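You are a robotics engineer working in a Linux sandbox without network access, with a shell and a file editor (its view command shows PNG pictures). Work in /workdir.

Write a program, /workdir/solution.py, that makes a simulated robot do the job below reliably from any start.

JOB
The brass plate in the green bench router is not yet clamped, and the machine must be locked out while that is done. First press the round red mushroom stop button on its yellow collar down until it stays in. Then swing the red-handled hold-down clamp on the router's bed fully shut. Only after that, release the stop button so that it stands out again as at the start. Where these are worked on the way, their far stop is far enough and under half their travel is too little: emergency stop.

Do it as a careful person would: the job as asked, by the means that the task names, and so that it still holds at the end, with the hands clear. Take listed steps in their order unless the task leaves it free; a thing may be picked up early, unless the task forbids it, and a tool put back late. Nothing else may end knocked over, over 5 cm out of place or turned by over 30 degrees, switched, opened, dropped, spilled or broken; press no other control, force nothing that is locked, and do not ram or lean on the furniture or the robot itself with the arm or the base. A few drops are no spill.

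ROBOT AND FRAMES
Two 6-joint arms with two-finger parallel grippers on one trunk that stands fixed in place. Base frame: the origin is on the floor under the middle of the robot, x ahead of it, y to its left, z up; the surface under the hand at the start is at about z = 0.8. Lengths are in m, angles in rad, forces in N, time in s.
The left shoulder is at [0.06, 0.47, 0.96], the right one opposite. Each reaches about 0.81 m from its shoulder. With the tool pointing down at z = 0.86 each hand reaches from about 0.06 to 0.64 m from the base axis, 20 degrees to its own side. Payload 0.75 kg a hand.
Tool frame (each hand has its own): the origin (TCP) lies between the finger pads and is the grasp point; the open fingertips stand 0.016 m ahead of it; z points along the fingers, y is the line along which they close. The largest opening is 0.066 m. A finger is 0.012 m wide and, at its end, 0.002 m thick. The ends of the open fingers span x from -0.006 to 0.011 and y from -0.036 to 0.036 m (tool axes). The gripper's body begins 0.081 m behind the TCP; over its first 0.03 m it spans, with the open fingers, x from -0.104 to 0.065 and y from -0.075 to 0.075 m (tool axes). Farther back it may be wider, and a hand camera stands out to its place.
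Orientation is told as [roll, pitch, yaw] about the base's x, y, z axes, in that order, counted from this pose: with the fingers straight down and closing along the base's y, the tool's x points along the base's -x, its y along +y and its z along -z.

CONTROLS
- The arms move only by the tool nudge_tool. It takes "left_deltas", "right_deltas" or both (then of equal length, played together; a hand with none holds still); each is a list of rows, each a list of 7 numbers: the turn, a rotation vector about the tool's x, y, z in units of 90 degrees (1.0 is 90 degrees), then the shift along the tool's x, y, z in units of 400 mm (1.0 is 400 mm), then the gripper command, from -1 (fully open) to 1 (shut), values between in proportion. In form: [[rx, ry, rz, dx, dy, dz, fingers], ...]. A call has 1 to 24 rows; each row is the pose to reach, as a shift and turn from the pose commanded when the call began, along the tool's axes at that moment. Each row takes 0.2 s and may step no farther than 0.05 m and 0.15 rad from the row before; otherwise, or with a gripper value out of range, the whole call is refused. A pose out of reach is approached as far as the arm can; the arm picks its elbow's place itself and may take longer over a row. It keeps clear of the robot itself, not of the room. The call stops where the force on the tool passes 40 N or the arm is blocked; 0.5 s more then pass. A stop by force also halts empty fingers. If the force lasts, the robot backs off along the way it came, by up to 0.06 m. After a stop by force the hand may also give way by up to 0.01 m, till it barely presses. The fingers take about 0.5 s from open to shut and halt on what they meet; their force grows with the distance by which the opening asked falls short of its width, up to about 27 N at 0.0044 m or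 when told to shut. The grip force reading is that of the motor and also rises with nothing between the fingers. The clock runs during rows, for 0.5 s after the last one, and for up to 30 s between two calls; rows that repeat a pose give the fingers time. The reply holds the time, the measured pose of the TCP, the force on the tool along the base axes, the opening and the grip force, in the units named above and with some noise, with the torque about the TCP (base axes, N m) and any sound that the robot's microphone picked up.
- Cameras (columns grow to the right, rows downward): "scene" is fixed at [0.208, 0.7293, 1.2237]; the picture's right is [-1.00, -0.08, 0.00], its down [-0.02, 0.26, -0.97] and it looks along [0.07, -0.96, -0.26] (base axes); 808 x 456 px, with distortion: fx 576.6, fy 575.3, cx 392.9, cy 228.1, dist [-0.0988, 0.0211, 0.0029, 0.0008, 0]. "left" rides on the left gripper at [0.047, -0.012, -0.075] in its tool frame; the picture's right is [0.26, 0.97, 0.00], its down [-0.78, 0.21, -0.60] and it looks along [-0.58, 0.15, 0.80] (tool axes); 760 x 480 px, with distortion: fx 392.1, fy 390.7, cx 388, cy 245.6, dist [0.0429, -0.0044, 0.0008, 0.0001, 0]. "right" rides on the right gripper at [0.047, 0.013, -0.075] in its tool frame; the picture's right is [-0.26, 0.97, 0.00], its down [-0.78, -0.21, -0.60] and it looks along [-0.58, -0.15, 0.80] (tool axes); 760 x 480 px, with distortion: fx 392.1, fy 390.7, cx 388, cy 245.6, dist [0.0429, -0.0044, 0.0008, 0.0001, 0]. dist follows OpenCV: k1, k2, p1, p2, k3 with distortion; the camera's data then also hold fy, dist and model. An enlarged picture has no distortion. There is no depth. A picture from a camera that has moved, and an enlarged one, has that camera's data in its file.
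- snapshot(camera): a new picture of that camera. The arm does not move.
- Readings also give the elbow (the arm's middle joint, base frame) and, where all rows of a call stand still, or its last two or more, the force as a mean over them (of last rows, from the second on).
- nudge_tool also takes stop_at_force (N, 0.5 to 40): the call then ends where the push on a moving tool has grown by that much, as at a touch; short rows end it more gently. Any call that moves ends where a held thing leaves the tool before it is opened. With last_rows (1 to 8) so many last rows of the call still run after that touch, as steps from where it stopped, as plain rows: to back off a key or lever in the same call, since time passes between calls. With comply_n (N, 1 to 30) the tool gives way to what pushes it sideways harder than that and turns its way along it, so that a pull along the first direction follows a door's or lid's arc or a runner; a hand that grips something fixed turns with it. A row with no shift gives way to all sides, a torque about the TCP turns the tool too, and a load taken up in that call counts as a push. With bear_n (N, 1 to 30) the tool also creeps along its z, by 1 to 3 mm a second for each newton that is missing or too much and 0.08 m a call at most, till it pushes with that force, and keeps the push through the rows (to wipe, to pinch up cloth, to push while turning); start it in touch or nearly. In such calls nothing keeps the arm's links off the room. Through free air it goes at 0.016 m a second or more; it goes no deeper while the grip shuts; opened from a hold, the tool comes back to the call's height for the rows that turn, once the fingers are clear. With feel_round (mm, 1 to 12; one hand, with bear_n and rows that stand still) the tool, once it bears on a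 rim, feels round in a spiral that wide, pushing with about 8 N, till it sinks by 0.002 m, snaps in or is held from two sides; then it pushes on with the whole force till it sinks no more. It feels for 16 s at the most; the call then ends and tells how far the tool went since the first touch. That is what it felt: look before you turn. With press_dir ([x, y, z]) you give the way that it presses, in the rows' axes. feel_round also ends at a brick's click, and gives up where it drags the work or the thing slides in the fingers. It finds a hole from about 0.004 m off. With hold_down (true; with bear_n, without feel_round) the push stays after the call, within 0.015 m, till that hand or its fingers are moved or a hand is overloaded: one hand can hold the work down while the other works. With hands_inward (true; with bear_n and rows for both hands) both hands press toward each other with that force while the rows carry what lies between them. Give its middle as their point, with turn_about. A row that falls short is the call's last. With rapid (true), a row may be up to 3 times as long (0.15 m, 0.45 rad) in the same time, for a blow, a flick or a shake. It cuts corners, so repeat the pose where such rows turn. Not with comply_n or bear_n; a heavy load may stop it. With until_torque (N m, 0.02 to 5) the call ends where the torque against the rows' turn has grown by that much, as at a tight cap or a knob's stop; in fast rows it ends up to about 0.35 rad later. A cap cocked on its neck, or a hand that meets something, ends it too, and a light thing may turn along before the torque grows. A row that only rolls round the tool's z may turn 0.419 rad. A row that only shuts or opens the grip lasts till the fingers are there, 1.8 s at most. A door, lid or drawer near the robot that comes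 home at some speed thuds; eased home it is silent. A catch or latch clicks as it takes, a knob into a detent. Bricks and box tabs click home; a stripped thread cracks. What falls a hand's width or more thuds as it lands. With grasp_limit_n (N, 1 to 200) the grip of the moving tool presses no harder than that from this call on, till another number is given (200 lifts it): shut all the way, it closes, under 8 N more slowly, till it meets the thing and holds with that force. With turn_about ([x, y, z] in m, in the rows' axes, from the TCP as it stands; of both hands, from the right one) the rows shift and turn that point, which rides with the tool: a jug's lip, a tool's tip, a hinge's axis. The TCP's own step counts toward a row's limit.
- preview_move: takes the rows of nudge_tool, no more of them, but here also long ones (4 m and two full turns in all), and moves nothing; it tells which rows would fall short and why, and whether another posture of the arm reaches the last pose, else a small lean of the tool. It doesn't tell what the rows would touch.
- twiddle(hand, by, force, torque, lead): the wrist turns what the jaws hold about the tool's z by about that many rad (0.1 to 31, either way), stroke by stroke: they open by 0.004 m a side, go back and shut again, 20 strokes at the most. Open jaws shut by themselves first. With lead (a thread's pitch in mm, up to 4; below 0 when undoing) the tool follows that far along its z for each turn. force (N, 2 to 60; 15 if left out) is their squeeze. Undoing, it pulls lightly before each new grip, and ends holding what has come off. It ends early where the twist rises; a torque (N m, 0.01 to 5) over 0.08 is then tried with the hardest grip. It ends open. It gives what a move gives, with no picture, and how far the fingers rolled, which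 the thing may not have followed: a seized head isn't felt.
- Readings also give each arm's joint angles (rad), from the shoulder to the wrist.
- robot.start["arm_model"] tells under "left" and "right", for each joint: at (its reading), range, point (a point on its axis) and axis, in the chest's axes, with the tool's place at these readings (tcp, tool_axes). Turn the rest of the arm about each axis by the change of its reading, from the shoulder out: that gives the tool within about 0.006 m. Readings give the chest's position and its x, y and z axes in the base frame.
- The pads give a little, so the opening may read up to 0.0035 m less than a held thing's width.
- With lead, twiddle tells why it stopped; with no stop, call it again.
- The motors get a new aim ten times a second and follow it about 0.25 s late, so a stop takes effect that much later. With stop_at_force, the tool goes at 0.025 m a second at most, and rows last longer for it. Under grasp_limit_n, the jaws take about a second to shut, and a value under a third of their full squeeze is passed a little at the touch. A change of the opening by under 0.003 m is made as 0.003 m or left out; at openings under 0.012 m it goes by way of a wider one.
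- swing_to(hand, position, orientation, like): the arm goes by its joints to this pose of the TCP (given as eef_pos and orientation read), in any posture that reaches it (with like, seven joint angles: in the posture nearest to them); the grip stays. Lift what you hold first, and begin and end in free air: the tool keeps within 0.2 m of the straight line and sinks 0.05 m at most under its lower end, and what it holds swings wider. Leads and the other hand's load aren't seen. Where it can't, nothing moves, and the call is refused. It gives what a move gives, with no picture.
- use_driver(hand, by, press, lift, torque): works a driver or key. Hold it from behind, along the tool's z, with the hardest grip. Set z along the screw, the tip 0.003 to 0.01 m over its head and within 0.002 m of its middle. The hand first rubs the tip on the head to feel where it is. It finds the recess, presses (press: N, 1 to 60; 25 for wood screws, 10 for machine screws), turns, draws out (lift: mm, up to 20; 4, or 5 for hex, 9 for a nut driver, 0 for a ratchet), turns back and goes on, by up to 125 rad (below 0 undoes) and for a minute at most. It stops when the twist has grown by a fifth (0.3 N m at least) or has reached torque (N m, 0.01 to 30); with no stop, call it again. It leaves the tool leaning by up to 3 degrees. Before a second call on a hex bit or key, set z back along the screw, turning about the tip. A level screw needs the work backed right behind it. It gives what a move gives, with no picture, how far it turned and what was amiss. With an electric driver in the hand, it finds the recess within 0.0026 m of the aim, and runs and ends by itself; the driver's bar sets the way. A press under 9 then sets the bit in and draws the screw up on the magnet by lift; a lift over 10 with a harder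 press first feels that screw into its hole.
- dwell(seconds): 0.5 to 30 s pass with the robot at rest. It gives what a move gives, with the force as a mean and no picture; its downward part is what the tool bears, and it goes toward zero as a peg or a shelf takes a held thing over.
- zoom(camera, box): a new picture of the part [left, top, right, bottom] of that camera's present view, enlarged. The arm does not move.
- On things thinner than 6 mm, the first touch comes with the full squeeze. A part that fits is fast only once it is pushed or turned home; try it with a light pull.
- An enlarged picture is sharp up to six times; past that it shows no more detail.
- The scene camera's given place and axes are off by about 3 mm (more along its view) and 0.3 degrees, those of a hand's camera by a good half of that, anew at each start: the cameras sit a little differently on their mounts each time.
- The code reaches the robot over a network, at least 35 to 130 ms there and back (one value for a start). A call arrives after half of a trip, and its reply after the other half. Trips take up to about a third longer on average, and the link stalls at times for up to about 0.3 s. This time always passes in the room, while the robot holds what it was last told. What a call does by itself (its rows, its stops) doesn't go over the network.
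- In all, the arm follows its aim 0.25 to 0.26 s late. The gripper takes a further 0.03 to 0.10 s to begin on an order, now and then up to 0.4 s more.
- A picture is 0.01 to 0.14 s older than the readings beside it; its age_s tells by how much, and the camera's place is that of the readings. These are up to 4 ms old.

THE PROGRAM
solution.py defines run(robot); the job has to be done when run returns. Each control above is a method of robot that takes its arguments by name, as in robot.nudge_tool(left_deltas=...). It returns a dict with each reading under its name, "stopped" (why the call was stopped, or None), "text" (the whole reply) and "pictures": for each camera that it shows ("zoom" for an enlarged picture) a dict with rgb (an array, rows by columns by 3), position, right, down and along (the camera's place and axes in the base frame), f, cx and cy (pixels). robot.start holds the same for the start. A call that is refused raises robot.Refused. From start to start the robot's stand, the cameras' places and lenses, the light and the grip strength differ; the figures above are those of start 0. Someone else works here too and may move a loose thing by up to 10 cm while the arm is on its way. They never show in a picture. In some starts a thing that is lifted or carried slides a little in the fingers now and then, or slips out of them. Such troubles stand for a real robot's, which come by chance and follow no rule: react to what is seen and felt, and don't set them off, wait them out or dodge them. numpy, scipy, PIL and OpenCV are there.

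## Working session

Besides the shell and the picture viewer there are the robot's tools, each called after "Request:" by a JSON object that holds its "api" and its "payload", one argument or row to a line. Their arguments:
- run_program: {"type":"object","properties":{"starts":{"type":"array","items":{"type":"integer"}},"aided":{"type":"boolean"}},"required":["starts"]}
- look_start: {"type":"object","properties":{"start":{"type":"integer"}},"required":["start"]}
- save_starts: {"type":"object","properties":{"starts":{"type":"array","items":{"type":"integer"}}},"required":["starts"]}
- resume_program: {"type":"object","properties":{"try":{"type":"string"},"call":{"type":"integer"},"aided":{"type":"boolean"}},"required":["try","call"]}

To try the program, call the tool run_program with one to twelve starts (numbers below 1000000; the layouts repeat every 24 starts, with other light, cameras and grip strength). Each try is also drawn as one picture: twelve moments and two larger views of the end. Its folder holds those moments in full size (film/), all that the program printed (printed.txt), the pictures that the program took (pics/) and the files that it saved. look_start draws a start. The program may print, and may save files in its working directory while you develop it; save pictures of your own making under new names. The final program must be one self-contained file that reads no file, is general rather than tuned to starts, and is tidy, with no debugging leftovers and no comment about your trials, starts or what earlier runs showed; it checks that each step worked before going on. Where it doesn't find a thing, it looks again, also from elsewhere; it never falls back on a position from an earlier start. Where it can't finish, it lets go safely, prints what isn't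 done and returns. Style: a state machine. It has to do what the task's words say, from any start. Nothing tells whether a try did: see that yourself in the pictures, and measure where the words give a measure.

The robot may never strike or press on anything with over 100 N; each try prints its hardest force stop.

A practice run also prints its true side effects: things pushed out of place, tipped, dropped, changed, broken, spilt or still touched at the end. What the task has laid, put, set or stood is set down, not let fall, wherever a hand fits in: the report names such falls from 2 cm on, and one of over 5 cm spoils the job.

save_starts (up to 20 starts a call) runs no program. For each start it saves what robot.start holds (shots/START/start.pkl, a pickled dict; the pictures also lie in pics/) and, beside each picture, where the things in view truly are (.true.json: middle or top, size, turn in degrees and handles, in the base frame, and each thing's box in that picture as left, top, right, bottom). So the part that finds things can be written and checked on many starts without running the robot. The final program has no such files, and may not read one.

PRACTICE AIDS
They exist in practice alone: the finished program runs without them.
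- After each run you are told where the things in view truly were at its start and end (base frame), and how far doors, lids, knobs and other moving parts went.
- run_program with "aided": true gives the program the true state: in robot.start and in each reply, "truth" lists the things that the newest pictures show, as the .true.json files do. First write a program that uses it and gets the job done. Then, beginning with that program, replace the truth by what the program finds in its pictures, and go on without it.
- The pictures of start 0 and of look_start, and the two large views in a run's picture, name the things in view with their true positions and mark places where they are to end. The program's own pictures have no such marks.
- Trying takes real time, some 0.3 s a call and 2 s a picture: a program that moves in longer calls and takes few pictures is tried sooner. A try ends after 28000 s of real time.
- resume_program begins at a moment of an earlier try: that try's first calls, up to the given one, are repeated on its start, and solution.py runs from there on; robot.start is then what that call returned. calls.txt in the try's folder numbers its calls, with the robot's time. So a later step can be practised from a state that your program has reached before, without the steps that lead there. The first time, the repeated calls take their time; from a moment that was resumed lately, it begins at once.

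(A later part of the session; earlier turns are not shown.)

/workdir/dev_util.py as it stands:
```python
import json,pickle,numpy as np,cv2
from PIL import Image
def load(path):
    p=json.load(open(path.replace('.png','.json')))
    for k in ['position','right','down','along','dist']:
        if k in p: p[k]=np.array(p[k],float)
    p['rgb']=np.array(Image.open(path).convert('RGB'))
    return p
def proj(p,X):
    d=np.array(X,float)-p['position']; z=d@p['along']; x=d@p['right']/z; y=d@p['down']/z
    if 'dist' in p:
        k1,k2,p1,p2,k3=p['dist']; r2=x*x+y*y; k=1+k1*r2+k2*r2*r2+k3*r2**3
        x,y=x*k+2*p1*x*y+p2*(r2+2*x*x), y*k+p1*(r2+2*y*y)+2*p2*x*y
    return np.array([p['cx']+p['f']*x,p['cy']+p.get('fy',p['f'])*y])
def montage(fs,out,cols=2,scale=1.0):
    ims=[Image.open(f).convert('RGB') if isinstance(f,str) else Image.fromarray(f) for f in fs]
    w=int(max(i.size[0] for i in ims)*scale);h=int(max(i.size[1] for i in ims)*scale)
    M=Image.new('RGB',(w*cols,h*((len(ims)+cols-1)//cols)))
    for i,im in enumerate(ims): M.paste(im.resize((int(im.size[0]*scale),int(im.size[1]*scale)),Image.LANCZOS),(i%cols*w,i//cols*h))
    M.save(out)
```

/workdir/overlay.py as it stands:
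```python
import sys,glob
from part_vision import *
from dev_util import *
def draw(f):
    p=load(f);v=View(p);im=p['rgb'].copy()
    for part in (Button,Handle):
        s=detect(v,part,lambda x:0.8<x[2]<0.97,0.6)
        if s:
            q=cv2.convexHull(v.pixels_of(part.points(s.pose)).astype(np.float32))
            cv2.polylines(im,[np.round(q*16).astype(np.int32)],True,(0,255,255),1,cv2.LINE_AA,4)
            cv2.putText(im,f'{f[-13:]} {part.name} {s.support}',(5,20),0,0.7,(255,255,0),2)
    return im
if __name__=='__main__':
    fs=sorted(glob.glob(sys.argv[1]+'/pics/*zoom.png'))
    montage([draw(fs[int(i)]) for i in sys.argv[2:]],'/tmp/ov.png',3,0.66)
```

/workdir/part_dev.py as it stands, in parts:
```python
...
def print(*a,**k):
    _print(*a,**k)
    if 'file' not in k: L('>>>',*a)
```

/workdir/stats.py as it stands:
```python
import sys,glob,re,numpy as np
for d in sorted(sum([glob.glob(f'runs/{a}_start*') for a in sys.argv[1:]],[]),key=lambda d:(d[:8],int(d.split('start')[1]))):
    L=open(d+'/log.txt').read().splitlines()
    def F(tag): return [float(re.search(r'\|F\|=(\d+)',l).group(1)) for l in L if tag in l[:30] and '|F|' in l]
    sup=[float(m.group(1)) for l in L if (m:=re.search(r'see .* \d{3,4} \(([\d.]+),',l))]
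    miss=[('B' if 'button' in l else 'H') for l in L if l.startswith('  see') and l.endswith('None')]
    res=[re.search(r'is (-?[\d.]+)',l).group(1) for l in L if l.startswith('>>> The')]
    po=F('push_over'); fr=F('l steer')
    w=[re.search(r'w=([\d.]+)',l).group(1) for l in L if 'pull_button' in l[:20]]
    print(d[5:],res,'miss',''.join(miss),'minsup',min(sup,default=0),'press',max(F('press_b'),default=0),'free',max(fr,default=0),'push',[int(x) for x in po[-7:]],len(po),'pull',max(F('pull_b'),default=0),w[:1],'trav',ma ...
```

Request:
{"api": "run_program", "payload": {
  "starts": [9,11,12,13,14,15,16,17]
}}

```text
start 9: the program ran to its end; ended at 107 s after 126 calls; force stops 0; side effects: none; picture: runs/011_start9/film.png
truly, at the start (base frame, m): emergency stop middle [0.289, -0.121, 0.873], slid to 0.0 (shut 0.0, open 0.006); router hold-down middle [0.42, 0.142, 0.9], turned to 63.0 degrees (shut 0.0, open 63.0); router motor lead middle [0.502, -0.099, 1.079]; router head middle [0.491, -0.06, 1.005], slid to 0.0 (shut 0.0, open 0.038); router start key middle [0.265, -0.096, 0.857], slid to -0.0 (shut 0.0, open 0.002); router spindle key middle [0.265, -0.066, 0.857], slid to -0.0 (shut 0.0, open 0.002); router head handwheel middle [0.528, -0.06, 1.086], turned to 0.0 degrees (shut 0.0, open 360.0); hold-down pad middle [0.42, 0.092, 0.903], slid to -0.0 (shut 0.0, open 0.002); router probe key middle [0.265, -0.036, 0.857], slid to -0.0 (shut 0.0, open 0.002); router chuck middle [0.48, -0.06, 0.949], turned to 0.0 degrees (shut 0.0, open 360.0); router power switch middle [0.279, 0.2, 0.86], turned to -0.0 degrees (shut 0.0, open 24.0); router home key middle [0.265, -0.006, 0.857], slid to -0.0 (shut 0.0, open 0.002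); hold-down link middle [0.42, 0.121, 0.888], turned to -99.8 degrees (shut 0.0, open -100.0); hold-down arm middle [0.42, 0.1, 0.887], turned to 80.3 degrees (shut 0.0, open 81.0); router collet nut middle [0.48, -0.06, 0.932], turned 90.0 degrees; router engraving point middle [0.48, -0.06, 0.919], turned 90.0 degrees
truly, at the end (base frame, m): emergency stop middle [0.289, -0.121, 0.873], slid to -0.0 (shut 0.0, open 0.006); router hold-down middle [0.42, 0.118, 0.888], turned to -0.0 degrees (shut 0.0, open 63.0); router motor lead middle [0.502, -0.099, 1.079]; router head middle [0.491, -0.06, 1.005], slid to 0.0 (shut 0.0, open 0.038); router head handwheel middle [0.528, -0.06, 1.086], turned to 0.0 degrees (shut 0.0, open 360.0); router start key middle [0.265, -0.096, 0.857], slid to -0.0 (shut 0.0, open 0.002); router spindle key middle [0.265, -0.066, 0.857], slid to -0.0 (shut 0.0, open 0.002); router chuck middle [0.48, -0.06, 0.949], turned to 0.0 degrees (shut 0.0, open 360.0); router probe key middle [0.265, -0.036, 0.857], slid to -0.0 (shut 0.0, open 0.002); router power switch middle [0.279, 0.2, 0.86], turned to -0.0 degrees (shut 0.0, open 24.0); router home key middle [0.265, -0.006, 0.857], slid to -0.0 (shut 0.0, open 0.002); router collet nut middle [0.48, -0.06, 0.932], turned 90.0 degrees; hold-down link middle [0.42, 0.108, 0.879], turned to 0.0 degrees (shut 0.0, open -100.0); router engraving point middle [0.48, -0.06, 0.919], turned 90.0 degrees; hold-down arm middle [0.42, 0.089, 0.874], turned to 0.0 degrees (shut 0.0, open 81.0); router carriage middle [0.546, -0.06, 1.013], slid to 0.11 (shut -0.12, open 0.12)
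truly, parts that move: emergency stop slides from 0 (shut) to 6 (open) mm: 0 at the start, 0 to 6 on the way, -0 at the end; router hold-down turns from 0 (shut) to 63 (open) degrees: 63 at the start, -0 to 63 on the way, -0 at the end; router head slides from 0 (shut) to 38 (open) mm: 0 at the start, 0 to 0 on the way, 0 at the end; router start key slides from 0 (shut) to 2 (open) mm: -0 at the start, -0 to -0 on the way, -0 at the end; router spindle key slides from 0 (shut) to 2 (open) mm: -0 at the start, -0 to -0 on the way, -0 at the end; router head handwheel turns from 0 (shut) to 360 (open) degrees: 0 at the start, 0 to 0 on the way, 0 at the end; hold-down pad slides from 0 (shut) to 2 (open) mm: -0 at the start, -0 to 0.7 on the way, 0.7 at the end; router probe key slides from 0 (shut) to 2 (open) mm: -0 at the start, -0 to -0 on the way, -0 at the end
The stop button is 5.9 mm in.
The clamp's handle is -1.0 degrees short of shut.
The stop button is -0.1 mm in.
Done: the clamp was shut under lock-out, and the stop button is released.

start 11: the program ran to its end; ended at 106 s after 128 calls; force stops 0; side effects: none; picture: runs/011_start11/film.png
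truly, at the start (base frame, m): emergency stop middle [0.289, -0.171, 0.873], slid to 0.0 (shut 0.0, open 0.006); router hold-down middle [0.42, 0.092, 0.9], turned to 63.0 degrees (shut 0.0, open 63.0); router motor lead middle [0.502, -0.149, 1.079]; router head middle [0.491, -0.11, 1.005], slid to 0.0 (shut 0.0, open 0.038); router head handwheel middle [0.528, -0.11, 1.086], turned to 0.0 degrees (shut 0.0, open 360.0); router chuck middle [0.48, -0.11, 0.949], turned to 0.0 degrees (shut 0.0, open 360.0); router power switch middle [0.279, 0.15, 0.86], turned to -0.0 degrees (shut 0.0, open 24.0); router start key middle [0.265, -0.146, 0.857], slid to -0.0 (shut 0.0, open 0.002); router collet nut middle [0.48, -0.11, 0.932], turned 90.0 degrees; hold-down pad middle [0.42, 0.042, 0.903], slid to -0.0 (shut 0.0, open 0.002); router spindle key middle [0.265, -0.116, 0.857], slid to -0.0 (shut 0.0, open 0.002); router engraving point middle [0.48, -0.11, 0.919], turned 90.0 degrees; hold-down link middle [0.42, 0.071, 0.888], turned to -99.8 degrees (shut 0.0, open -100.0); router probe key middle [0.265, -0.086, 0.857], slid to -0.0 (shut 0.0, open 0.002); hold-down arm middle [0.42, 0.05, 0.887], turned to 80.3 degrees (shut 0.0, open 81.0); router carriage middle [0.546, -0.11, 1.013], slid to 0.11 (shut -0.12, open 0.12)
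truly, at the end (base frame, m): emergency stop middle [0.289, -0.171, 0.873], slid to -0.0 (shut 0.0, open 0.006); router hold-down middle [0.42, 0.068, 0.888], turned to -0.0 degrees (shut 0.0, open 63.0); router motor lead middle [0.502, -0.149, 1.079]; router head middle [0.491, -0.11, 1.005], slid to 0.0 (shut 0.0, open 0.038); router head handwheel middle [0.528, -0.11, 1.086], turned to 0.0 degrees (shut 0.0, open 360.0); router chuck middle [0.48, -0.11, 0.949], turned to 0.0 degrees (shut 0.0, open 360.0); router power switch middle [0.279, 0.15, 0.86], turned to -0.0 degrees (shut 0.0, open 24.0); router start key middle [0.265, -0.146, 0.857], slid to -0.0 (shut 0.0, open 0.002); router spindle key middle [0.265, -0.116, 0.857], slid to -0.0 (shut 0.0, open 0.002); router collet nut middle [0.48, -0.11, 0.932], turned 90.0 degrees; router engraving point middle [0.48, -0.11, 0.919], turned 90.0 degrees; router probe key middle [0.265, -0.086, 0.857], slid to -0.0 (shut 0.0, open 0.002); router carriage middle [0.546, -0.11, 1.013], slid to 0.11 (shut -0.12, open 0.12); hold-down link middle [0.42, 0.058, 0.879], turned to 0.0 degrees (shut 0.0, open -100.0); router home key middle [0.265, -0.056, 0.857], slid to -0.0 (shut 0.0, open 0.002); hold-down arm middle [0.42, 0.039, 0.874], turned to 0.0 degrees (shut 0.0, open 81.0)
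truly, parts that move: emergency stop slides from 0 (shut) to 6 (open) mm: 0 at the start, 0 to 6 on the way, -0 at the end; router hold-down turns from 0 (shut) to 63 (open) degrees: 63 at the start, -0 to 63 on the way, -0 at the end; router head slides from 0 (shut) to 38 (open) mm: 0 at the start, 0 to 0 on the way, 0 at the end; router head handwheel turns from 0 (shut) to 360 (open) degrees: 0 at the start, 0 to 0 on the way, 0 at the end; router chuck turns from 0 (shut) to 360 (open) degrees: 0 at the start, 0 to 0 on the way, 0 at the end; router power switch turns from 0 (shut) to 24 (open) degrees: -0 at the start, -0 to -0 on the way, -0 at the end; router start key slides from 0 (shut) to 2 (open) mm: -0 at the start, -0 to -0 on the way, -0 at the end; hold-down pad slides from 0 (shut) to 2 (open) mm: -0 at the start, -0 to 0.7 on the way, 0.7 at the end
The stop button is 6.1 mm in.
The clamp's handle is 3.6 degrees short of shut.
The stop button is 0.1 mm in.
Done: the clamp was shut under lock-out, and the stop button is released.

start 12: the program ran to its end; ended at 117 s after 126 calls; force stops 0; side effects: none; picture: runs/011_start12/film.png
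truly, at the start (base frame, m): emergency stop middle [0.289, -0.121, 0.873], slid to 0.0 (shut 0.0, open 0.006); router hold-down middle [0.42, 0.142, 0.9], turned to 63.0 degrees (shut 0.0, open 63.0); router motor lead middle [0.502, -0.1, 1.079]; router start key middle [0.265, -0.096, 0.857], slid to -0.0 (shut 0.0, open 0.002); router spindle key middle [0.265, -0.066, 0.857], slid to -0.0 (shut 0.0, open 0.002); hold-down pad middle [0.42, 0.092, 0.903], slid to -0.0 (shut 0.0, open 0.002); router power switch middle [0.279, 0.2, 0.86], turned to -0.0 degrees (shut 0.0, open 24.0); router head middle [0.491, -0.06, 1.005], slid to 0.0 (shut 0.0, open 0.038); router probe key middle [0.265, -0.036, 0.857], slid to -0.0 (shut 0.0, open 0.002); hold-down link middle [0.42, 0.121, 0.888], turned to -99.8 degrees (shut 0.0, open -100.0); hold-down arm middle [0.42, 0.1, 0.887], turned to 80.3 degrees (shut 0.0, open 81.0); router home key middle [0.265, -0.006, 0.857], slid to -0.0 (shut 0.0, open 0.002); router chuck middle [0.48, -0.06, 0.949], turned to 0.0 degrees (shut 0.0, open 360.0); router head handwheel middle [0.528, -0.06, 1.086], turned to 0.0 degrees (shut 0.0, open 360.0); router collet nut middle [0.48, -0.06, 0.932], turned 90.0 degrees; brass blank middle [0.42, 0.05, 0.866], turned -90.0 degrees
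truly, at the end (base frame, m): emergency stop middle [0.289, -0.121, 0.873], slid to -0.0 (shut 0.0, open 0.006); router hold-down middle [0.42, 0.118, 0.888], turned to -0.0 degrees (shut 0.0, open 63.0); router start key middle [0.265, -0.096, 0.857], slid to -0.0 (shut 0.0, open 0.002); router motor lead middle [0.502, -0.1, 1.079]; router spindle key middle [0.265, -0.066, 0.857], slid to -0.0 (shut 0.0, open 0.002); router probe key middle [0.265, -0.036, 0.857], slid to -0.0 (shut 0.0, open 0.002); router head middle [0.491, -0.06, 1.005], slid to 0.0 (shut 0.0, open 0.038); router power switch middle [0.279, 0.2, 0.86], turned to -0.0 degrees (shut 0.0, open 24.0); router home key middle [0.265, -0.006, 0.857], slid to -0.0 (shut 0.0, open 0.002); router chuck middle [0.48, -0.06, 0.949], turned to 0.0 degrees (shut 0.0, open 360.0); router head handwheel middle [0.528, -0.06, 1.086], turned to 0.0 degrees (shut 0.0, open 360.0); hold-down link middle [0.42, 0.107, 0.879], turned to 0.0 degrees (shut 0.0, open -100.0); router collet nut middle [0.48, -0.06, 0.932], turned 90.0 degrees; hold-down arm middle [0.42, 0.089, 0.874], turned to 0.0 degrees (shut 0.0, open 81.0); router engraving point middle [0.48, -0.06, 0.919], turned 90.0 degrees; brass blank middle [0.42, 0.05, 0.866], turned -90.0 degrees
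truly, parts that move: emergency stop slides from 0 (shut) to 6 (open) mm: 0 at the start, 0 to 6 on the way, -0 at the end; router hold-down turns from 0 (shut) to 63 (open) degrees: 63 at the start, -0 to 63 on the way, -0 at the end; router start key slides from 0 (shut) to 2 (open) mm: -0 at the start, -0 to -0 on the way, -0 at the end; router spindle key slides from 0 (shut) to 2 (open) mm: -0 at the start, -0 to -0 on the way, -0 at the end; hold-down pad slides from 0 (shut) to 2 (open) mm: -0 at the start, -0 to 0.9 on the way, 0.7 at the end; router power switch turns from 0 (shut) to 24 (open) degrees: -0 at the start, -0 to -0 on the way, -0 at the end; router head slides from 0 (shut) to 38 (open) mm: 0 at the start, 0 to 0 on the way, 0 at the end; router probe key slides from 0 (shut) to 2 (open) mm: -0 at the start, -0 to -0 on the way, -0 at the end
The stop button is 5.9 mm in.
The clamp's handle is -0.4 degrees short of shut.
The stop button is -0.2 mm in.
Done: the clamp was shut under lock-out, and the stop button is released.

start 13: the program ran to its end; ended at 105 s after 124 calls; force stops 0; side effects: none; picture: runs/011_start13/film.png
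truly, at the start (base frame, m): emergency stop middle [0.289, -0.221, 0.873], slid to 0.0 (shut 0.0, open 0.006); router hold-down middle [0.42, 0.042, 0.9], turned to 63.0 degrees (shut 0.0, open 63.0); router motor lead middle [0.502, -0.199, 1.079]; router head middle [0.491, -0.16, 1.005], slid to 0.0 (shut 0.0, open 0.038); router head handwheel middle [0.528, -0.16, 1.086], turned to 0.0 degrees (shut 0.0, open 360.0); router power switch middle [0.279, 0.1, 0.86], turned to -0.0 degrees (shut 0.0, open 24.0); router chuck middle [0.48, -0.16, 0.949], turned to 0.0 degrees (shut 0.0, open 360.0); hold-down pad middle [0.42, -0.008, 0.903], slid to -0.0 (shut 0.0, open 0.002); router start key middle [0.265, -0.196, 0.857], slid to -0.0 (shut 0.0, open 0.002); router spindle key middle [0.265, -0.166, 0.857], slid to -0.0 (shut 0.0, open 0.002); hold-down link middle [0.42, 0.021, 0.888], turned to -99.8 degrees (shut 0.0, open -100.0); router collet nut middle [0.48, -0.16, 0.932], turned 90.0 degrees; router probe key middle [0.265, -0.136, 0.857], slid to -0.0 (shut 0.0, open 0.002); hold-down arm middle [0.42, 0.0, 0.887], turned to 80.3 degrees (shut 0.0, open 81.0); router engraving point middle [0.48, -0.16, 0.919], turned 90.0 degrees; router home key middle [0.265, -0.106, 0.857], slid to -0.0 (shut 0.0, open 0.002)
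truly, at the end (base frame, m): emergency stop middle [0.289, -0.221, 0.873], slid to -0.0 (shut 0.0, open 0.006); router hold-down middle [0.42, 0.018, 0.888], turned to -0.0 degrees (shut 0.0, open 63.0); router motor lead middle [0.502, -0.199, 1.079]; router head middle [0.491, -0.16, 1.005], slid to 0.0 (shut 0.0, open 0.038); router head handwheel middle [0.528, -0.16, 1.086], turned to 0.0 degrees (shut 0.0, open 360.0); router chuck middle [0.48, -0.16, 0.949], turned to 0.0 degrees (shut 0.0, open 360.0); router power switch middle [0.279, 0.1, 0.86], turned to -0.0 degrees (shut 0.0, open 24.0); router start key middle [0.265, -0.196, 0.857], slid to -0.0 (shut 0.0, open 0.002); router spindle key middle [0.265, -0.166, 0.857], slid to -0.0 (shut 0.0, open 0.002); router probe key middle [0.265, -0.136, 0.857], slid to -0.0 (shut 0.0, open 0.002); router collet nut middle [0.48, -0.16, 0.932], turned 90.0 degrees; router engraving point middle [0.48, -0.16, 0.919], turned 90.0 degrees; router home key middle [0.265, -0.106, 0.857], slid to -0.0 (shut 0.0, open 0.002); hold-down link middle [0.42, 0.008, 0.879], turned to 0.0 degrees (shut 0.0, open -100.0); router carriage middle [0.546, -0.16, 1.013], slid to 0.11 (shut -0.12, open 0.12); hold-down arm middle [0.42, -0.011, 0.874], turned to 0.0 degrees (shut 0.0, open 81.0)
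truly, parts that move: emergency stop slides from 0 (shut) to 6 (open) mm: 0 at the start, 0 to 6 on the way, -0 at the end; router hold-down turns from 0 (shut) to 63 (open) degrees: 63 at the start, -0 to 63 on the way, -0 at the end; router head slides from 0 (shut) to 38 (open) mm: 0 at the start, 0 to 0 on the way, 0 at the end; router head handwheel turns from 0 (shut) to 360 (open) degrees: 0 at the start, 0 to 0 on the way, 0 at the end; router power switch turns from 0 (shut) to 24 (open) degrees: -0 at the start, -0 to -0 on the way, -0 at the end; router chuck turns from 0 (shut) to 360 (open) degrees: 0 at the start, 0 to 0 on the way, 0 at the end; hold-down pad slides from 0 (shut) to 2 (open) mm: -0 at the start, -0 to 0.7 on the way, 0.7 at the end; router start key slides from 0 (shut) to 2 (open) mm: -0 at the start, -0 to -0 on the way, -0 at the end
The stop button is 5.9 mm in.
The clamp's handle is 0.8 degrees short of shut.
The stop button is 0.0 mm in.
Done: the clamp was shut under lock-out, and the stop button is released.

start 14: the program ran to its end; ended at 106 s after 128 calls; force stops 0; side effects: none; picture: runs/011_start14/film.png
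truly, at the start (base frame, m): emergency stop middle [0.289, -0.171, 0.873], slid to 0.0 (shut 0.0, open 0.006); router hold-down middle [0.42, 0.092, 0.9], turned to 63.0 degrees (shut 0.0, open 63.0); router motor lead middle [0.502, -0.15, 1.079]; router start key middle [0.265, -0.146, 0.857], slid to -0.0 (shut 0.0, open 0.002); router spindle key middle [0.265, -0.116, 0.857], slid to -0.0 (shut 0.0, open 0.002); router power switch middle [0.279, 0.15, 0.86], turned to -0.0 degrees (shut 0.0, open 24.0); router probe key middle [0.265, -0.086, 0.857], slid to -0.0 (shut 0.0, open 0.002); router head middle [0.491, -0.11, 1.005], slid to 0.0 (shut 0.0, open 0.038); hold-down pad middle [0.42, 0.042, 0.903], slid to -0.0 (shut 0.0, open 0.002); router home key middle [0.265, -0.056, 0.857], slid to -0.0 (shut 0.0, open 0.002); hold-down link middle [0.42, 0.071, 0.888], turned to -99.8 degrees (shut 0.0, open -100.0); hold-down arm middle [0.42, 0.05, 0.887], turned to 80.3 degrees (shut 0.0, open 81.0); router chuck middle [0.48, -0.11, 0.949], turned to 0.0 degrees (shut 0.0, open 360.0); router head handwheel middle [0.528, -0.11, 1.086], turned to 0.0 degrees (shut 0.0, open 360.0); router collet nut middle [0.48, -0.11, 0.932], turned 90.0 degrees; router engraving point middle [0.48, -0.11, 0.919], turned 90.0 degrees
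truly, at the end (base frame, m): emergency stop middle [0.289, -0.171, 0.873], slid to -0.0 (shut 0.0, open 0.006); router hold-down middle [0.42, 0.068, 0.888], turned to -0.0 degrees (shut 0.0, open 63.0); router motor lead middle [0.502, -0.15, 1.079]; router start key middle [0.265, -0.146, 0.857], slid to -0.0 (shut 0.0, open 0.002); router power switch middle [0.279, 0.15, 0.86], turned to -0.0 degrees (shut 0.0, open 24.0); router spindle key middle [0.265, -0.116, 0.857], slid to -0.0 (shut 0.0, open 0.002); router probe key middle [0.265, -0.086, 0.857], slid to -0.0 (shut 0.0, open 0.002); router head middle [0.491, -0.11, 1.005], slid to 0.0 (shut 0.0, open 0.038); router home key middle [0.265, -0.056, 0.857], slid to -0.0 (shut 0.0, open 0.002); hold-down link middle [0.42, 0.057, 0.879], turned to 0.0 degrees (shut 0.0, open -100.0); router chuck middle [0.48, -0.11, 0.949], turned to 0.0 degrees (shut 0.0, open 360.0); router head handwheel middle [0.528, -0.11, 1.086], turned to 0.0 degrees (shut 0.0, open 360.0); hold-down arm middle [0.42, 0.039, 0.874], turned to 0.0 degrees (shut 0.0, open 81.0); router collet nut middle [0.48, -0.11, 0.932], turned 90.0 degrees; router engraving point middle [0.48, -0.11, 0.919], turned 90.0 degrees; brass blank middle [0.42, 0.0, 0.866], turned -90.0 degrees
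truly, parts that move: emergency stop slides from 0 (shut) to 6 (open) mm: 0 at the start, 0 to 6 on the way, -0 at the end; router hold-down turns from 0 (shut) to 63 (open) degrees: 63 at the start, -0 to 63 on the way, -0 at the end; router start key slides from 0 (shut) to 2 (open) mm: -0 at the start, -0 to -0 on the way, -0 at the end; router spindle key slides from 0 (shut) to 2 (open) mm: -0 at the start, -0 to -0 on the way, -0 at the end; router power switch turns from 0 (shut) to 24 (open) degrees: -0 at the start, -0 to -0 on the way, -0 at the end; router probe key slides from 0 (shut) to 2 (open) mm: -0 at the start, -0 to -0 on the way, -0 at the end; router head slides from 0 (shut) to 38 (open) mm: 0 at the start, 0 to 0 on the way, 0 at the end; hold-down pad slides from 0 (shut) to 2 (open) mm: -0 at the start, -0 to 0.7 on the way, 0.7 at the end
The stop button is 5.9 mm in.
The clamp's handle is -0.7 degrees short of shut.
The stop button is 0.2 mm in.
Done: the clamp was shut under lock-out, and the stop button is released.

start 15: the program ran to its end; ended at 106 s after 124 calls; force stops 0; side effects: none; picture: runs/011_start15/film.png
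truly, at the start (base frame, m): emergency stop middle [0.289, -0.121, 0.873], slid to 0.0 (shut 0.0, open 0.006); router hold-down middle [0.42, 0.142, 0.9], turned to 63.0 degrees (shut 0.0, open 63.0); router motor lead middle [0.502, -0.099, 1.079]; router head middle [0.491, -0.06, 1.005], slid to 0.0 (shut 0.0, open 0.038); router power switch middle [0.279, 0.2, 0.86], turned to -0.0 degrees (shut 0.0, open 24.0); router start key middle [0.265, -0.096, 0.857], slid to -0.0 (shut 0.0, open 0.002); router spindle key middle [0.265, -0.066, 0.857], slid to -0.0 (shut 0.0, open 0.002); router probe key middle [0.265, -0.036, 0.857], slid to -0.0 (shut 0.0, open 0.002); router head handwheel middle [0.528, -0.06, 1.086], turned to 0.0 degrees (shut 0.0, open 360.0); router chuck middle [0.48, -0.06, 0.949], turned to 0.0 degrees (shut 0.0, open 360.0); hold-down link middle [0.42, 0.121, 0.888], turned to -99.8 degrees (shut 0.0, open -100.0); router home key middle [0.265, -0.006, 0.857], slid to -0.0 (shut 0.0, open 0.002); hold-down arm middle [0.42, 0.1, 0.887], turned to 80.3 degrees (shut 0.0, open 81.0); router collet nut middle [0.48, -0.06, 0.932], turned 90.0 degrees; router engraving point middle [0.48, -0.06, 0.919], turned 90.0 degrees; router carriage middle [0.546, -0.06, 1.013], slid to 0.11 (shut -0.12, open 0.12)
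truly, at the end (base frame, m): emergency stop middle [0.289, -0.121, 0.873], slid to -0.0 (shut 0.0, open 0.006); router hold-down middle [0.42, 0.118, 0.888], turned to -0.0 degrees (shut 0.0, open 63.0); router motor lead middle [0.502, -0.099, 1.079]; router head middle [0.491, -0.06, 1.005], slid to 0.0 (shut 0.0, open 0.038); router power switch middle [0.279, 0.2, 0.86], turned to -0.0 degrees (shut 0.0, open 24.0); router start key middle [0.265, -0.096, 0.857], slid to -0.0 (shut 0.0, open 0.002); router spindle key middle [0.265, -0.066, 0.857], slid to -0.0 (shut 0.0, open 0.002); router probe key middle [0.265, -0.036, 0.857], slid to -0.0 (shut 0.0, open 0.002); router head handwheel middle [0.528, -0.06, 1.086], turned to 0.0 degrees (shut 0.0, open 360.0); router chuck middle [0.48, -0.06, 0.949], turned to 0.0 degrees (shut 0.0, open 360.0); router home key middle [0.265, -0.006, 0.857], slid to -0.0 (shut 0.0, open 0.002); hold-down link middle [0.42, 0.108, 0.879], turned to 0.0 degrees (shut 0.0, open -100.0); router collet nut middle [0.48, -0.06, 0.932], turned 90.0 degrees; router engraving point middle [0.48, -0.06, 0.919], turned 90.0 degrees; hold-down arm middle [0.42, 0.089, 0.874], turned to 0.0 degrees (shut 0.0, open 81.0); router carriage middle [0.546, -0.06, 1.013], slid to 0.11 (shut -0.12, open 0.12)
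truly, parts that move: emergency stop slides from 0 (shut) to 6 (open) mm: 0 at the start, 0 to 6 on the way, -0 at the end; router hold-down turns from 0 (shut) to 63 (open) degrees: 63 at the start, -0 to 63 on the way, -0 at the end; router head slides from 0 (shut) to 38 (open) mm: 0 at the start, 0 to 0 on the way, 0 at the end; router power switch turns from 0 (shut) to 24 (open) degrees: -0 at the start, -0 to -0 on the way, -0 at the end; router start key slides from 0 (shut) to 2 (open) mm: -0 at the start, -0 to -0 on the way, -0 at the end; router spindle key slides from 0 (shut) to 2 (open) mm: -0 at the start, -0 to -0 on the way, -0 at the end; router probe key slides from 0 (shut) to 2 (open) mm: -0 at the start, -0 to -0 on the way, -0 at the end; router head handwheel turns from 0 (shut) to 360 (open) degrees: 0 at the start, 0 to 0 on the way, 0 at the end
The stop button is 5.9 mm in.
The clamp's handle is 1.4 degrees short of shut.
The stop button is -0.1 mm in.
Done: the clamp was shut under lock-out, and the stop button is released.

start 16: the program ran to its end; ended at 106 s after 125 calls; force stops 0; side effects: none; picture: runs/011_start16/film.png
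truly, at the start (base frame, m): emergency stop middle [0.289, -0.221, 0.873], slid to 0.0 (shut 0.0, open 0.006); router hold-down middle [0.42, 0.042, 0.9], turned to 63.0 degrees (shut 0.0, open 63.0); router motor lead middle [0.502, -0.199, 1.079]; router head middle [0.491, -0.16, 1.005], slid to 0.0 (shut 0.0, open 0.038); router head handwheel middle [0.528, -0.16, 1.086], turned to 0.0 degrees (shut 0.0, open 360.0); router chuck middle [0.48, -0.16, 0.949], turned to 0.0 degrees (shut 0.0, open 360.0); router power switch middle [0.279, 0.1, 0.86], turned to -0.0 degrees (shut 0.0, open 24.0); router collet nut middle [0.48, -0.16, 0.932], turned 90.0 degrees; router carriage middle [0.546, -0.16, 1.013], slid to 0.11 (shut -0.12, open 0.12); router engraving point middle [0.48, -0.16, 0.919], turned 90.0 degrees; hold-down link middle [0.42, 0.021, 0.888], turned to -99.8 degrees (shut 0.0, open -100.0); hold-down arm middle [0.42, 0.0, 0.887], turned to 80.3 degrees (shut 0.0, open 81.0); router spindle key middle [0.265, -0.166, 0.857], slid to -0.0 (shut 0.0, open 0.002); router start key middle [0.265, -0.196, 0.857], slid to -0.0 (shut 0.0, open 0.002); router carriage handwheel middle [0.555, -0.154, 1.0], turned to 9900.0 degrees (shut 0.0, open 360.0); router probe key middle [0.265, -0.136, 0.857], slid to -0.0 (shut 0.0, open 0.002)
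truly, at the end (base frame, m): emergency stop middle [0.289, -0.221, 0.873], slid to -0.0 (shut 0.0, open 0.006); router hold-down middle [0.42, 0.018, 0.888], turned to -0.0 degrees (shut 0.0, open 63.0); router motor lead middle [0.502, -0.199, 1.079]; router head middle [0.491, -0.16, 1.005], slid to 0.0 (shut 0.0, open 0.038); router head handwheel middle [0.528, -0.16, 1.086], turned to 0.0 degrees (shut 0.0, open 360.0); router chuck middle [0.48, -0.16, 0.949], turned to 0.0 degrees (shut 0.0, open 360.0); router power switch middle [0.279, 0.1, 0.86], turned to -0.0 degrees (shut 0.0, open 24.0); router collet nut middle [0.48, -0.16, 0.932], turned 90.0 degrees; router carriage middle [0.546, -0.16, 1.013], slid to 0.11 (shut -0.12, open 0.12); router engraving point middle [0.48, -0.16, 0.919], turned 90.0 degrees; router spindle key middle [0.265, -0.166, 0.857], slid to -0.0 (shut 0.0, open 0.002); router start key middle [0.265, -0.196, 0.857], slid to -0.0 (shut 0.0, open 0.002); router carriage handwheel middle [0.555, -0.154, 1.0], turned to 9900.0 degrees (shut 0.0, open 360.0); router probe key middle [0.265, -0.136, 0.857], slid to -0.0 (shut 0.0, open 0.002); hold-down link middle [0.42, 0.008, 0.879], turned to 0.0 degrees (shut 0.0, open -100.0); router home key middle [0.265, -0.106, 0.857], slid to -0.0 (shut 0.0, open 0.002)
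truly, parts that move: emergency stop slides from 0 (shut) to 6 (open) mm: 0 at the start, 0 to 6 on the way, -0 at the end; router hold-down turns from 0 (shut) to 63 (open) degrees: 63 at the start, -0 to 63 on the way, -0 at the end; router head slides from 0 (shut) to 38 (open) mm: 0 at the start, 0 to 0 on the way, 0 at the end; router head handwheel turns from 0 (shut) to 360 (open) degrees: 0 at the start, 0 to 0 on the way, 0 at the end; router chuck turns from 0 (shut) to 360 (open) degrees: 0 at the start, 0 to 0 on the way, 0 at the end; router power switch turns from 0 (shut) to 24 (open) degrees: -0 at the start, -0 to -0 on the way, -0 at the end; router carriage slides from -120 (shut) to 120 (open) mm: 110 at the start, 110 to 110 on the way, 110 at the end; hold-down link turns from 0 (shut) to -100 (open) degrees: -99.8 at the start, -99.8 to 0 on the way, 0 at the end
The stop button is 5.9 mm in.
The clamp's handle is -0.2 degrees short of shut.
The stop button is -0.0 mm in.
Done: the clamp was shut under lock-out, and the stop button is released.

start 17: the program ran to its end; ended at 106 s after 125 calls; force stops 0; side effects: none; picture: runs/011_start17/film.png
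truly, at the start (base frame, m): emergency stop middle [0.289, -0.171, 0.873], slid to 0.0 (shut 0.0, open 0.006); router hold-down middle [0.42, 0.092, 0.9], turned to 63.0 degrees (shut 0.0, open 63.0); router motor lead middle [0.502, -0.15, 1.079]; router spindle key middle [0.265, -0.116, 0.857], slid to -0.0 (shut 0.0, open 0.002); router probe key middle [0.265, -0.086, 0.857], slid to -0.0 (shut 0.0, open 0.002); router head middle [0.491, -0.11, 1.005], slid to 0.0 (shut 0.0, open 0.038); router start key middle [0.265, -0.146, 0.857], slid to -0.0 (shut 0.0, open 0.002); router home key middle [0.265, -0.056, 0.857], slid to -0.0 (shut 0.0, open 0.002); hold-down pad middle [0.42, 0.042, 0.903], slid to -0.0 (shut 0.0, open 0.002); router power switch middle [0.279, 0.15, 0.86], turned to -0.0 degrees (shut 0.0, open 24.0); hold-down link middle [0.42, 0.071, 0.888], turned to -99.8 degrees (shut 0.0, open -100.0); hold-down arm middle [0.42, 0.05, 0.887], turned to 80.3 degrees (shut 0.0, open 81.0); router chuck middle [0.48, -0.11, 0.949], turned to 0.0 degrees (shut 0.0, open 360.0); router head handwheel middle [0.528, -0.11, 1.086], turned to 0.0 degrees (shut 0.0, open 360.0); router collet nut middle [0.48, -0.11, 0.932], turned 90.0 degrees; router engraving point middle [0.48, -0.11, 0.919], turned 90.0 degrees
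truly, at the end (base frame, m): emergency stop middle [0.289, -0.171, 0.873], slid to -0.0 (shut 0.0, open 0.006); router hold-down middle [0.42, 0.068, 0.888], turned to -0.0 degrees (shut 0.0, open 63.0); router motor lead middle [0.502, -0.15, 1.079]; router spindle key middle [0.265, -0.116, 0.857], slid to -0.0 (shut 0.0, open 0.002); router probe key middle [0.265, -0.086, 0.857], slid to -0.0 (shut 0.0, open 0.002); router head middle [0.491, -0.11, 1.005], slid to 0.0 (shut 0.0, open 0.038); router start key middle [0.265, -0.146, 0.857], slid to -0.0 (shut 0.0, open 0.002); router home key middle [0.265, -0.056, 0.857], slid to -0.0 (shut 0.0, open 0.002); router power switch middle [0.279, 0.15, 0.86], turned to -0.0 degrees (shut 0.0, open 24.0); router head handwheel middle [0.528, -0.11, 1.086], turned to 0.0 degrees (shut 0.0, open 360.0); router chuck middle [0.48, -0.11, 0.949], turned to 0.0 degrees (shut 0.0, open 360.0); hold-down link middle [0.42, 0.057, 0.879], turned to 0.0 degrees (shut 0.0, open -100.0); hold-down arm middle [0.42, 0.039, 0.874], turned to 0.0 degrees (shut 0.0, open 81.0); router collet nut middle [0.48, -0.11, 0.932], turned 90.0 degrees; router engraving point middle [0.48, -0.11, 0.919], turned 90.0 degrees; brass blank middle [0.42, 0.0, 0.866], turned -90.0 degrees
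truly, parts that move: emergency stop slides from 0 (shut) to 6 (open) mm: 0 at the start, 0 to 6 on the way, -0 at the end; router hold-down turns from 0 (shut) to 63 (open) degrees: 63 at the start, -0 to 63 on the way, -0 at the end; router spindle key slides from 0 (shut) to 2 (open) mm: -0 at the start, -0 to -0 on the way, -0 at the end; router probe key slides from 0 (shut) to 2 (open) mm: -0 at the start, -0 to -0 on the way, -0 at the end; router head slides from 0 (shut) to 38 (open) mm: 0 at the start, 0 to 0 on the way, 0 at the end; router start key slides from 0 (shut) to 2 (open) mm: -0 at the start, -0 to -0 on the way, -0 at the end; router home key slides from 0 (shut) to 2 (open) mm: -0 at the start, -0 to -0 on the way, -0 at the end; hold-down pad slides from 0 (shut) to 2 (open) mm: -0 at the start, -0 to 0.8 on the way, 0.7 at the end
The stop button is 5.8 mm in.
The clamp's handle is 2.5 degrees short of shut.
The stop button is -0.2 mm in.
Done: the clamp was shut under lock-out, and the stop button is released.
```

```bash
cd /workdir && python3 stats.py 011; cat > /tmp/h1.py <<'E'
import sys,re,glob;sys.path.insert(0,'/workdir')
import numpy as np
np.set_printoptions(precision=1,suppress=True,linewidth=200)
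L=30.3;lo,ls=np.radians(-7.6),np.radians(55.4)
lev=lambda a:L*np.array([0,-np.sin(a),np.cos(a)])
for d in sorted(glob.glob('runs/009*')+glob.glob('runs/010*')+glob.glob('runs/011*')):
    S=[]
    for l in open(d+'/log.txt'):
        if l.startswith('FIX'):
            g=[np.array(x.split(),float) for x in re.findall(r'\[([^\]]*)\]',l)]
            if len(g[1])==2: S.append(g)
    a,b=S[:3],S[3:6]
    true=lev(ls)-lev(lo)
    def ang(dv):
        v=lev(lo)+dv; return 55.4-np.degrees(np.arctan2(-v[1],v[2]))
    # joint
    A=[np.hstack([np.zeros((3,6)),np.eye(3)/np.radians(4)])];B=[np.zeros(3)]
    for k,ss in enumerate((a,b)):
        for g in ss:
            off=g[0]-g[2];w=1/(0.3+0.005*np.linalg.norm(off))
            M=np.zeros((3,9));M[:,3*k:3*k+3]=np.eye(3);M[:,6:]=np.cross(np.eye(3),off)
            A.append(w*M);B.append(w*g[0])
    x=np.linalg.lstsq(np.vstack(A),np.concatenate(B),rcond=None)[0]
    sep=b[2][3]-a[2][3];near=b[2][0]-a[2][0];j=x[3:6]-x[:3]
    mean=np.mean([b[k][0]-a[k][0] for k in (1,2)],axis=0)
    print(d[5:].ljust(12),'sep',sep-true,f'{ang(sep):.1f}','near',near-true,f'{ang(near):.1f}','joint',j-true,f'{ang(j):.1f}','mean',mean-true,f'{ang(mean):.1f}')
E
python3 /tmp/h1.py
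```

```text
011_start9 ['5.9', '-1.0', '-0.1'] miss  minsup 0.91 press 20.0 free 18.0 push [17, 21, 20, 22, 23, 25, 22] 12 pull 17.0 ['0.0274'] trav 24.0 clicks 2 Done: th
011_start11 ['6.1', '3.6', '0.1'] miss B minsup 0.92 press 21.0 free 14.0 push [21, 22, 23, 19, 25, 19, 23] 12 pull 21.0 ['0.0274'] trav 19.0 clicks 2 Done: th
011_start12 ['5.9', '-0.4', '-0.2'] miss  minsup 0.73 press 18.0 free 17.0 push [22, 25, 26, 27, 26, 25, 22] 12 pull 23.0 ['0.0275'] trav 23.0 clicks 2 Done: th
011_start13 ['5.9', '0.8', '0.0'] miss  minsup 0.93 press 19.0 free 18.0 push [25, 25, 25, 30, 28, 24, 29] 13 pull 22.0 ['0.0272'] trav 29.0 clicks 2 Done: th
011_start14 ['5.9', '-0.7', '0.2'] miss H minsup 0.72 press 19.0 free 17.0 push [23, 25, 26, 26, 28, 21, 23] 13 pull 21.0 ['0.0272'] trav 23.0 clicks 2 Done: th
011_start15 ['5.9', '1.4', '-0.1'] miss  minsup 0.91 press 19.0 free 17.0 push [21, 21, 23, 24, 26, 26, 22] 10 pull 18.0 ['0.0272'] trav 25.0 clicks 2 Done: th
011_start16 ['5.9', '-0.2', '-0.0'] miss B minsup 0.84 press 17.0 free 17.0 push [24, 21, 24, 25, 28, 21, 27] 12 pull 18.0 ['0.0274'] trav 26.0 clicks 2 Done: th
011_start17 ['5.8', '2.5', '-0.2'] miss  minsup 0.93 press 19.0 free 15.0 push [20, 21, 23, 25, 26, 25, 22] 13 pull 19.0 ['0.0274'] trav 23.0 clicks 2 Done: th
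009_start0   sep [ 0.3 -0.6  0. ] -0.5 near [ 0.  -0.5 -0.2] -0.7 joint [-0.1 -0.3 -0.3] -0.8 mean [-0.1 -0.4 -0.4] -1.0
009_start4   sep [-0.1  1.4 -0.3] 1.2 near [0.  1.4 0.4] 2.3 joint [-0.1  1.   0.1] 1.3 mean [ 0.2  0.8 -0.1] 0.8
010_start1   sep [-0.1  0.8  0.3] 1.4 near [-0.3  0.4  0.4] 1.2 joint [-0.3  0.4  0.8] 1.6 mean [-0.4  0.2  0.6] 1.2
010_start10  sep [ 0.6 -1.2  0.9] 0.2 near [ 0.2 -0.9 -0.2] -1.2 joint [-0.1 -0.8  0.5] -0.1 mean [ 0.1 -1.1  0.3] -0.6
010_start2   sep [ 0.3  0.1 -0.4] -0.4 near [ 0.3  0.2 -0.7] -0.8 joint [ 0.   0.4 -0.7] -0.7 mean [-0.  -0.  -0.6] -1.0
010_start3   sep [-1.1  1.6  0.6] 2.8 near [-1.1  1.   0.8] 2.4 joint [-0.7  1.1  1.2] 3.0 mean [-0.8  1.3  1.3] 3.6
010_start5   sep [ 0.7  0.  -0.4] -0.5 near [ 0.2 -0.2 -0.8] -1.4 joint [ 0.1  0.8 -1.4] -1.4 mean [ 0.4  0.5 -0.9] -0.9
010_start6   sep [ 0.6 -1.   0.8] 0.3 near [ 0.1 -1.  -0.1] -1.1 joint [-0.2 -0.6  0.3] -0.2 mean [-0.1 -1.  -0. ] -1.1
010_start7   sep [-0.3 -0.3 -0.4] -0.8 near [ 0.  -0.2 -0.3] -0.6 joint [ 0.1 -0.2 -0.3] -0.7 mean [ 0.1 -0.2 -0.3] -0.7
010_start8   sep [-0.2 -1.2  0. ] -1.2 near [ 0.  -0.2 -0.6] -1.1 joint [ 0.2 -0.  -1.1] -1.7 mean [ 0.  -0.3 -0.7] -1.4
011_start11  sep [-1.2  2.1  0.5] 3.3 near [-0.9  1.8  0.7] 3.2 joint [-0.8  2.   0.9] 3.6 mean [-1.   2.2  0.9] 3.9
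011_start12  sep [-0.3 -0.6  0.1] -0.4 near [-0.2 -0.6  0. ] -0.5 joint [-0.2 -0.4  0. ] -0.4 mean [-0.2 -0.5 -0.1] -0.6
011_start13  sep [ 0.4  2.1 -1.3] 0.4 near [0.5 1.9 0.2] 2.6 joint [0.2 0.7 0.1] 0.9 mean [ 0.3  0.6 -0.2] 0.3
011_start14  sep [ 0.6 -1.2  0.2] -0.9 near [ 0.7 -0.7 -0.2] -1.0 joint [ 0.2 -0.5 -0.5] -1.3 mean [ 0.5 -0.4 -0.5] -1.2
011_start15  sep [0.3 0.1 0.7] 1.3 near [ 0.1 -0.3 -0.2] -0.5 joint [-0.2  0.5  0.4] 1.1 mean [-0.3  0.5  0.3] 1.1
011_start16  sep [-0.1 -0.6  0.2] -0.2 near [-0.4 -1.  -0.8] -2.2 joint [-0.3 -0.7  0.3] -0.3 mean [-0.2 -1.  -0.1] -1.2
011_start17  sep [-0.8  2.   0.1] 2.5 near [-0.8  1.9  0.4] 2.9 joint [-0.7  1.7  0.4] 2.6 mean [-0.6  1.6  0.3] 2.3
011_start9   sep [ 0.3 -0.8 -0.2] -1.1 near [ 0.2 -0.9 -0.5] -1.6 joint [ 0.1 -0.6 -0.4] -1.3 mean [ 0.1 -0.7 -0.3] -1.2
```

```bash
cd /workdir && for s in 11 12 14 16; do echo == $s; grep -n "see " runs/011_start$s/log.txt | grep -v FIX | awk '{print NR": "$0}' | grep -E "None|\(0\.[78]" | cut -c1-110; done; grep -E "snapshot|zoom" runs/011_start14/calls.txt | tr '\n' ';'; echo;  grep -E "snapshot|zoom" runs/011_start12/calls.txt | tr '\n' ';'
```

```text
== 11
1: 1:  see stop button 392 None
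== 12
23: 85:  see clamp handle 392 (0.73, array([419.3, 113.3, 887.7]))
25: 89:  see clamp handle 392 (0.77, array([418.6, 114.5, 889. ]))
27: 93:  see clamp handle 392 (0.82, array([418.6, 115. , 889.5]))
== 14
23: 87:  see clamp handle 392 (0.83, array([420.8,  61.8, 896. ]))
25: 91:  see clamp handle 392 (0.78, array([420.9,  62.3, 894.7]))
27: 95:  see clamp handle 392 None
28: 97:  see clamp handle 392 (0.72, array([421.8,  62.9, 895.1]))
== 16
1: 1:  see stop button 392 None
24: 87:  see clamp handle 392 (0.84, array([416.3,  12.9, 885.5]))
1 0.1 s snapshot;2 0.4 s zoom;4 2.4 s snapshot;5 2.6 s zoom;7 4.1 s snapshot;8 4.5 s zoom;10 6.0 s snapshot;11 6.2 s zoom;27 21.2 s snapshot;28 21.4 s zoom;30 23.1 s snapshot;31 23.4 s zoom;33 24.9 s snapshot;34 25.1 s zoom;36 26.4 s snapshot;37 26.7 s zoom;39 30.6 s snapshot;40 30.9 s zoom;42 32.5 s snapshot;43 32.8 s zoom;45 34.4 s snapshot;46 34.7 s zoom;77 61.7 s snapshot;78 62.0 s zoom;80 63.6 s snapshot;81 63.9 s zoom;83 65.5 s snapshot;85 67.0 s snapshot;86 67.3 s zoom;90 73.9 s snapshot;91 74.1 s zoom;93 75.6 s snapshot;94 75.7 s zoom;96 77.2 s snapshot;97 77.4 s zoom;119 98.7 s snapshot;120 98.9 s zoom;122 100.4 s snapshot;123 100.6 s zoom;125 102.1 s snapshot;126 102.3 s zoom;
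1 0.1 s snapshot;2 0.6 s zoom;4 2.7 s snapshot;5 3.0 s zoom;7 4.7 s snapshot;8 5.0 s zoom;10 6.8 s snapshot;11 7.1 s zoom;26 23.1 s snapshot;27 23.4 s zoom;29 25.3 s snapshot;30 25.7 s zoom;32 27.4 s snapshot;33 27.7 s zoom;35 29.2 s snapshot;36 29.6 s zoom;38 33.7 s snapshot;39 34.1 s zoom;41 35.9 s snapshot;42 36.2 s zoom;44 38.1 s snapshot;45 38.5 s zoom;75 68.3 s snapshot;76 68.7 s zoom;78 70.5 s snapshot;79 70.9 s zoom;81 72.7 s snapshot;82 73.1 s zoom;86 80.1 s snapshot;87 80.4 s zoom;89 82.0 s snapshot;90 82.3 s zoom;92 84.0 s snapshot;93 84.3 s zoom;117 109.5 s snapshot;118 109.8 s zoom;120 111.5 s snapshot;121 111.9 s zoom;123 113.6 s snapshot;124 113.9 s zoom;
```

```bash
cd /workdir && cat > /tmp/o4.py <<'E'
import sys;sys.path.insert(0,'/workdir')
from overlay import *
fs=['runs/011_start14/pics/083_left.png','runs/011_start14/pics/086_zoom.png','runs/011_start12/pics/075_left.png','runs/011_start12/pics/082_zoom.png','runs/011_start11/pics/001_right.png','runs/011_start16/pics/001_right.png']
montage([draw(f) for f in fs],'/tmp/ov.png',2,1)
E
python3 /tmp/o4.py
```

```text
Traceback (most recent call last):
  File "/tmp/o4.py", line 4, in <module>
    montage([draw(f) for f in fs],'/tmp/ov.png',2,1)
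             ~~~~^^^
  File "/workdir/overlay.py", line 5, in draw
    p=load(f);v=View(p);im=p['rgb'].copy()
  File "/workdir/dev_util.py", line 4, in load
    p=json.load(open(path.replace('.png','.json')))
                ~~~~^^^^^^^^^^^^^^^^^^^^^^^^^^^^^^
FileNotFoundError: [Errno 2] No such file or directory: 'runs/011_start14/pics/083_left.json'
```

View /tmp/ov.png

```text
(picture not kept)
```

```bash
cd /workdir && cat > /tmp/o4.py <<'E'
import sys;sys.path.insert(0,'/workdir')
from overlay import *
g=lambda s,k:sorted(glob.glob(f'runs/011_start{s}/pics/*{k}.png'))
a=g(14,'left');b=g(12,'left')
nz=lambda f:[z for z in sorted(glob.glob(f[:f.rindex('/')]+'/*zoom.png')) if z>f][0]
fs=[a[-2],nz(a[-1]),b[-3],nz(b[-1]),g(11,'right')[1],g(16,'right')[1]]
print(fs)
montage([draw(f) for f in fs],'/tmp/ov.png',2,1)
E
python3 /tmp/o4.py
```

```text
['runs/011_start14/pics/094_left.png', 'runs/011_start14/pics/097_zoom.png', 'runs/011_start12/pics/087_left.png', 'runs/011_start12/pics/094_zoom.png', 'runs/011_start11/pics/001_right.png', 'runs/011_start16/pics/001_right.png']
```

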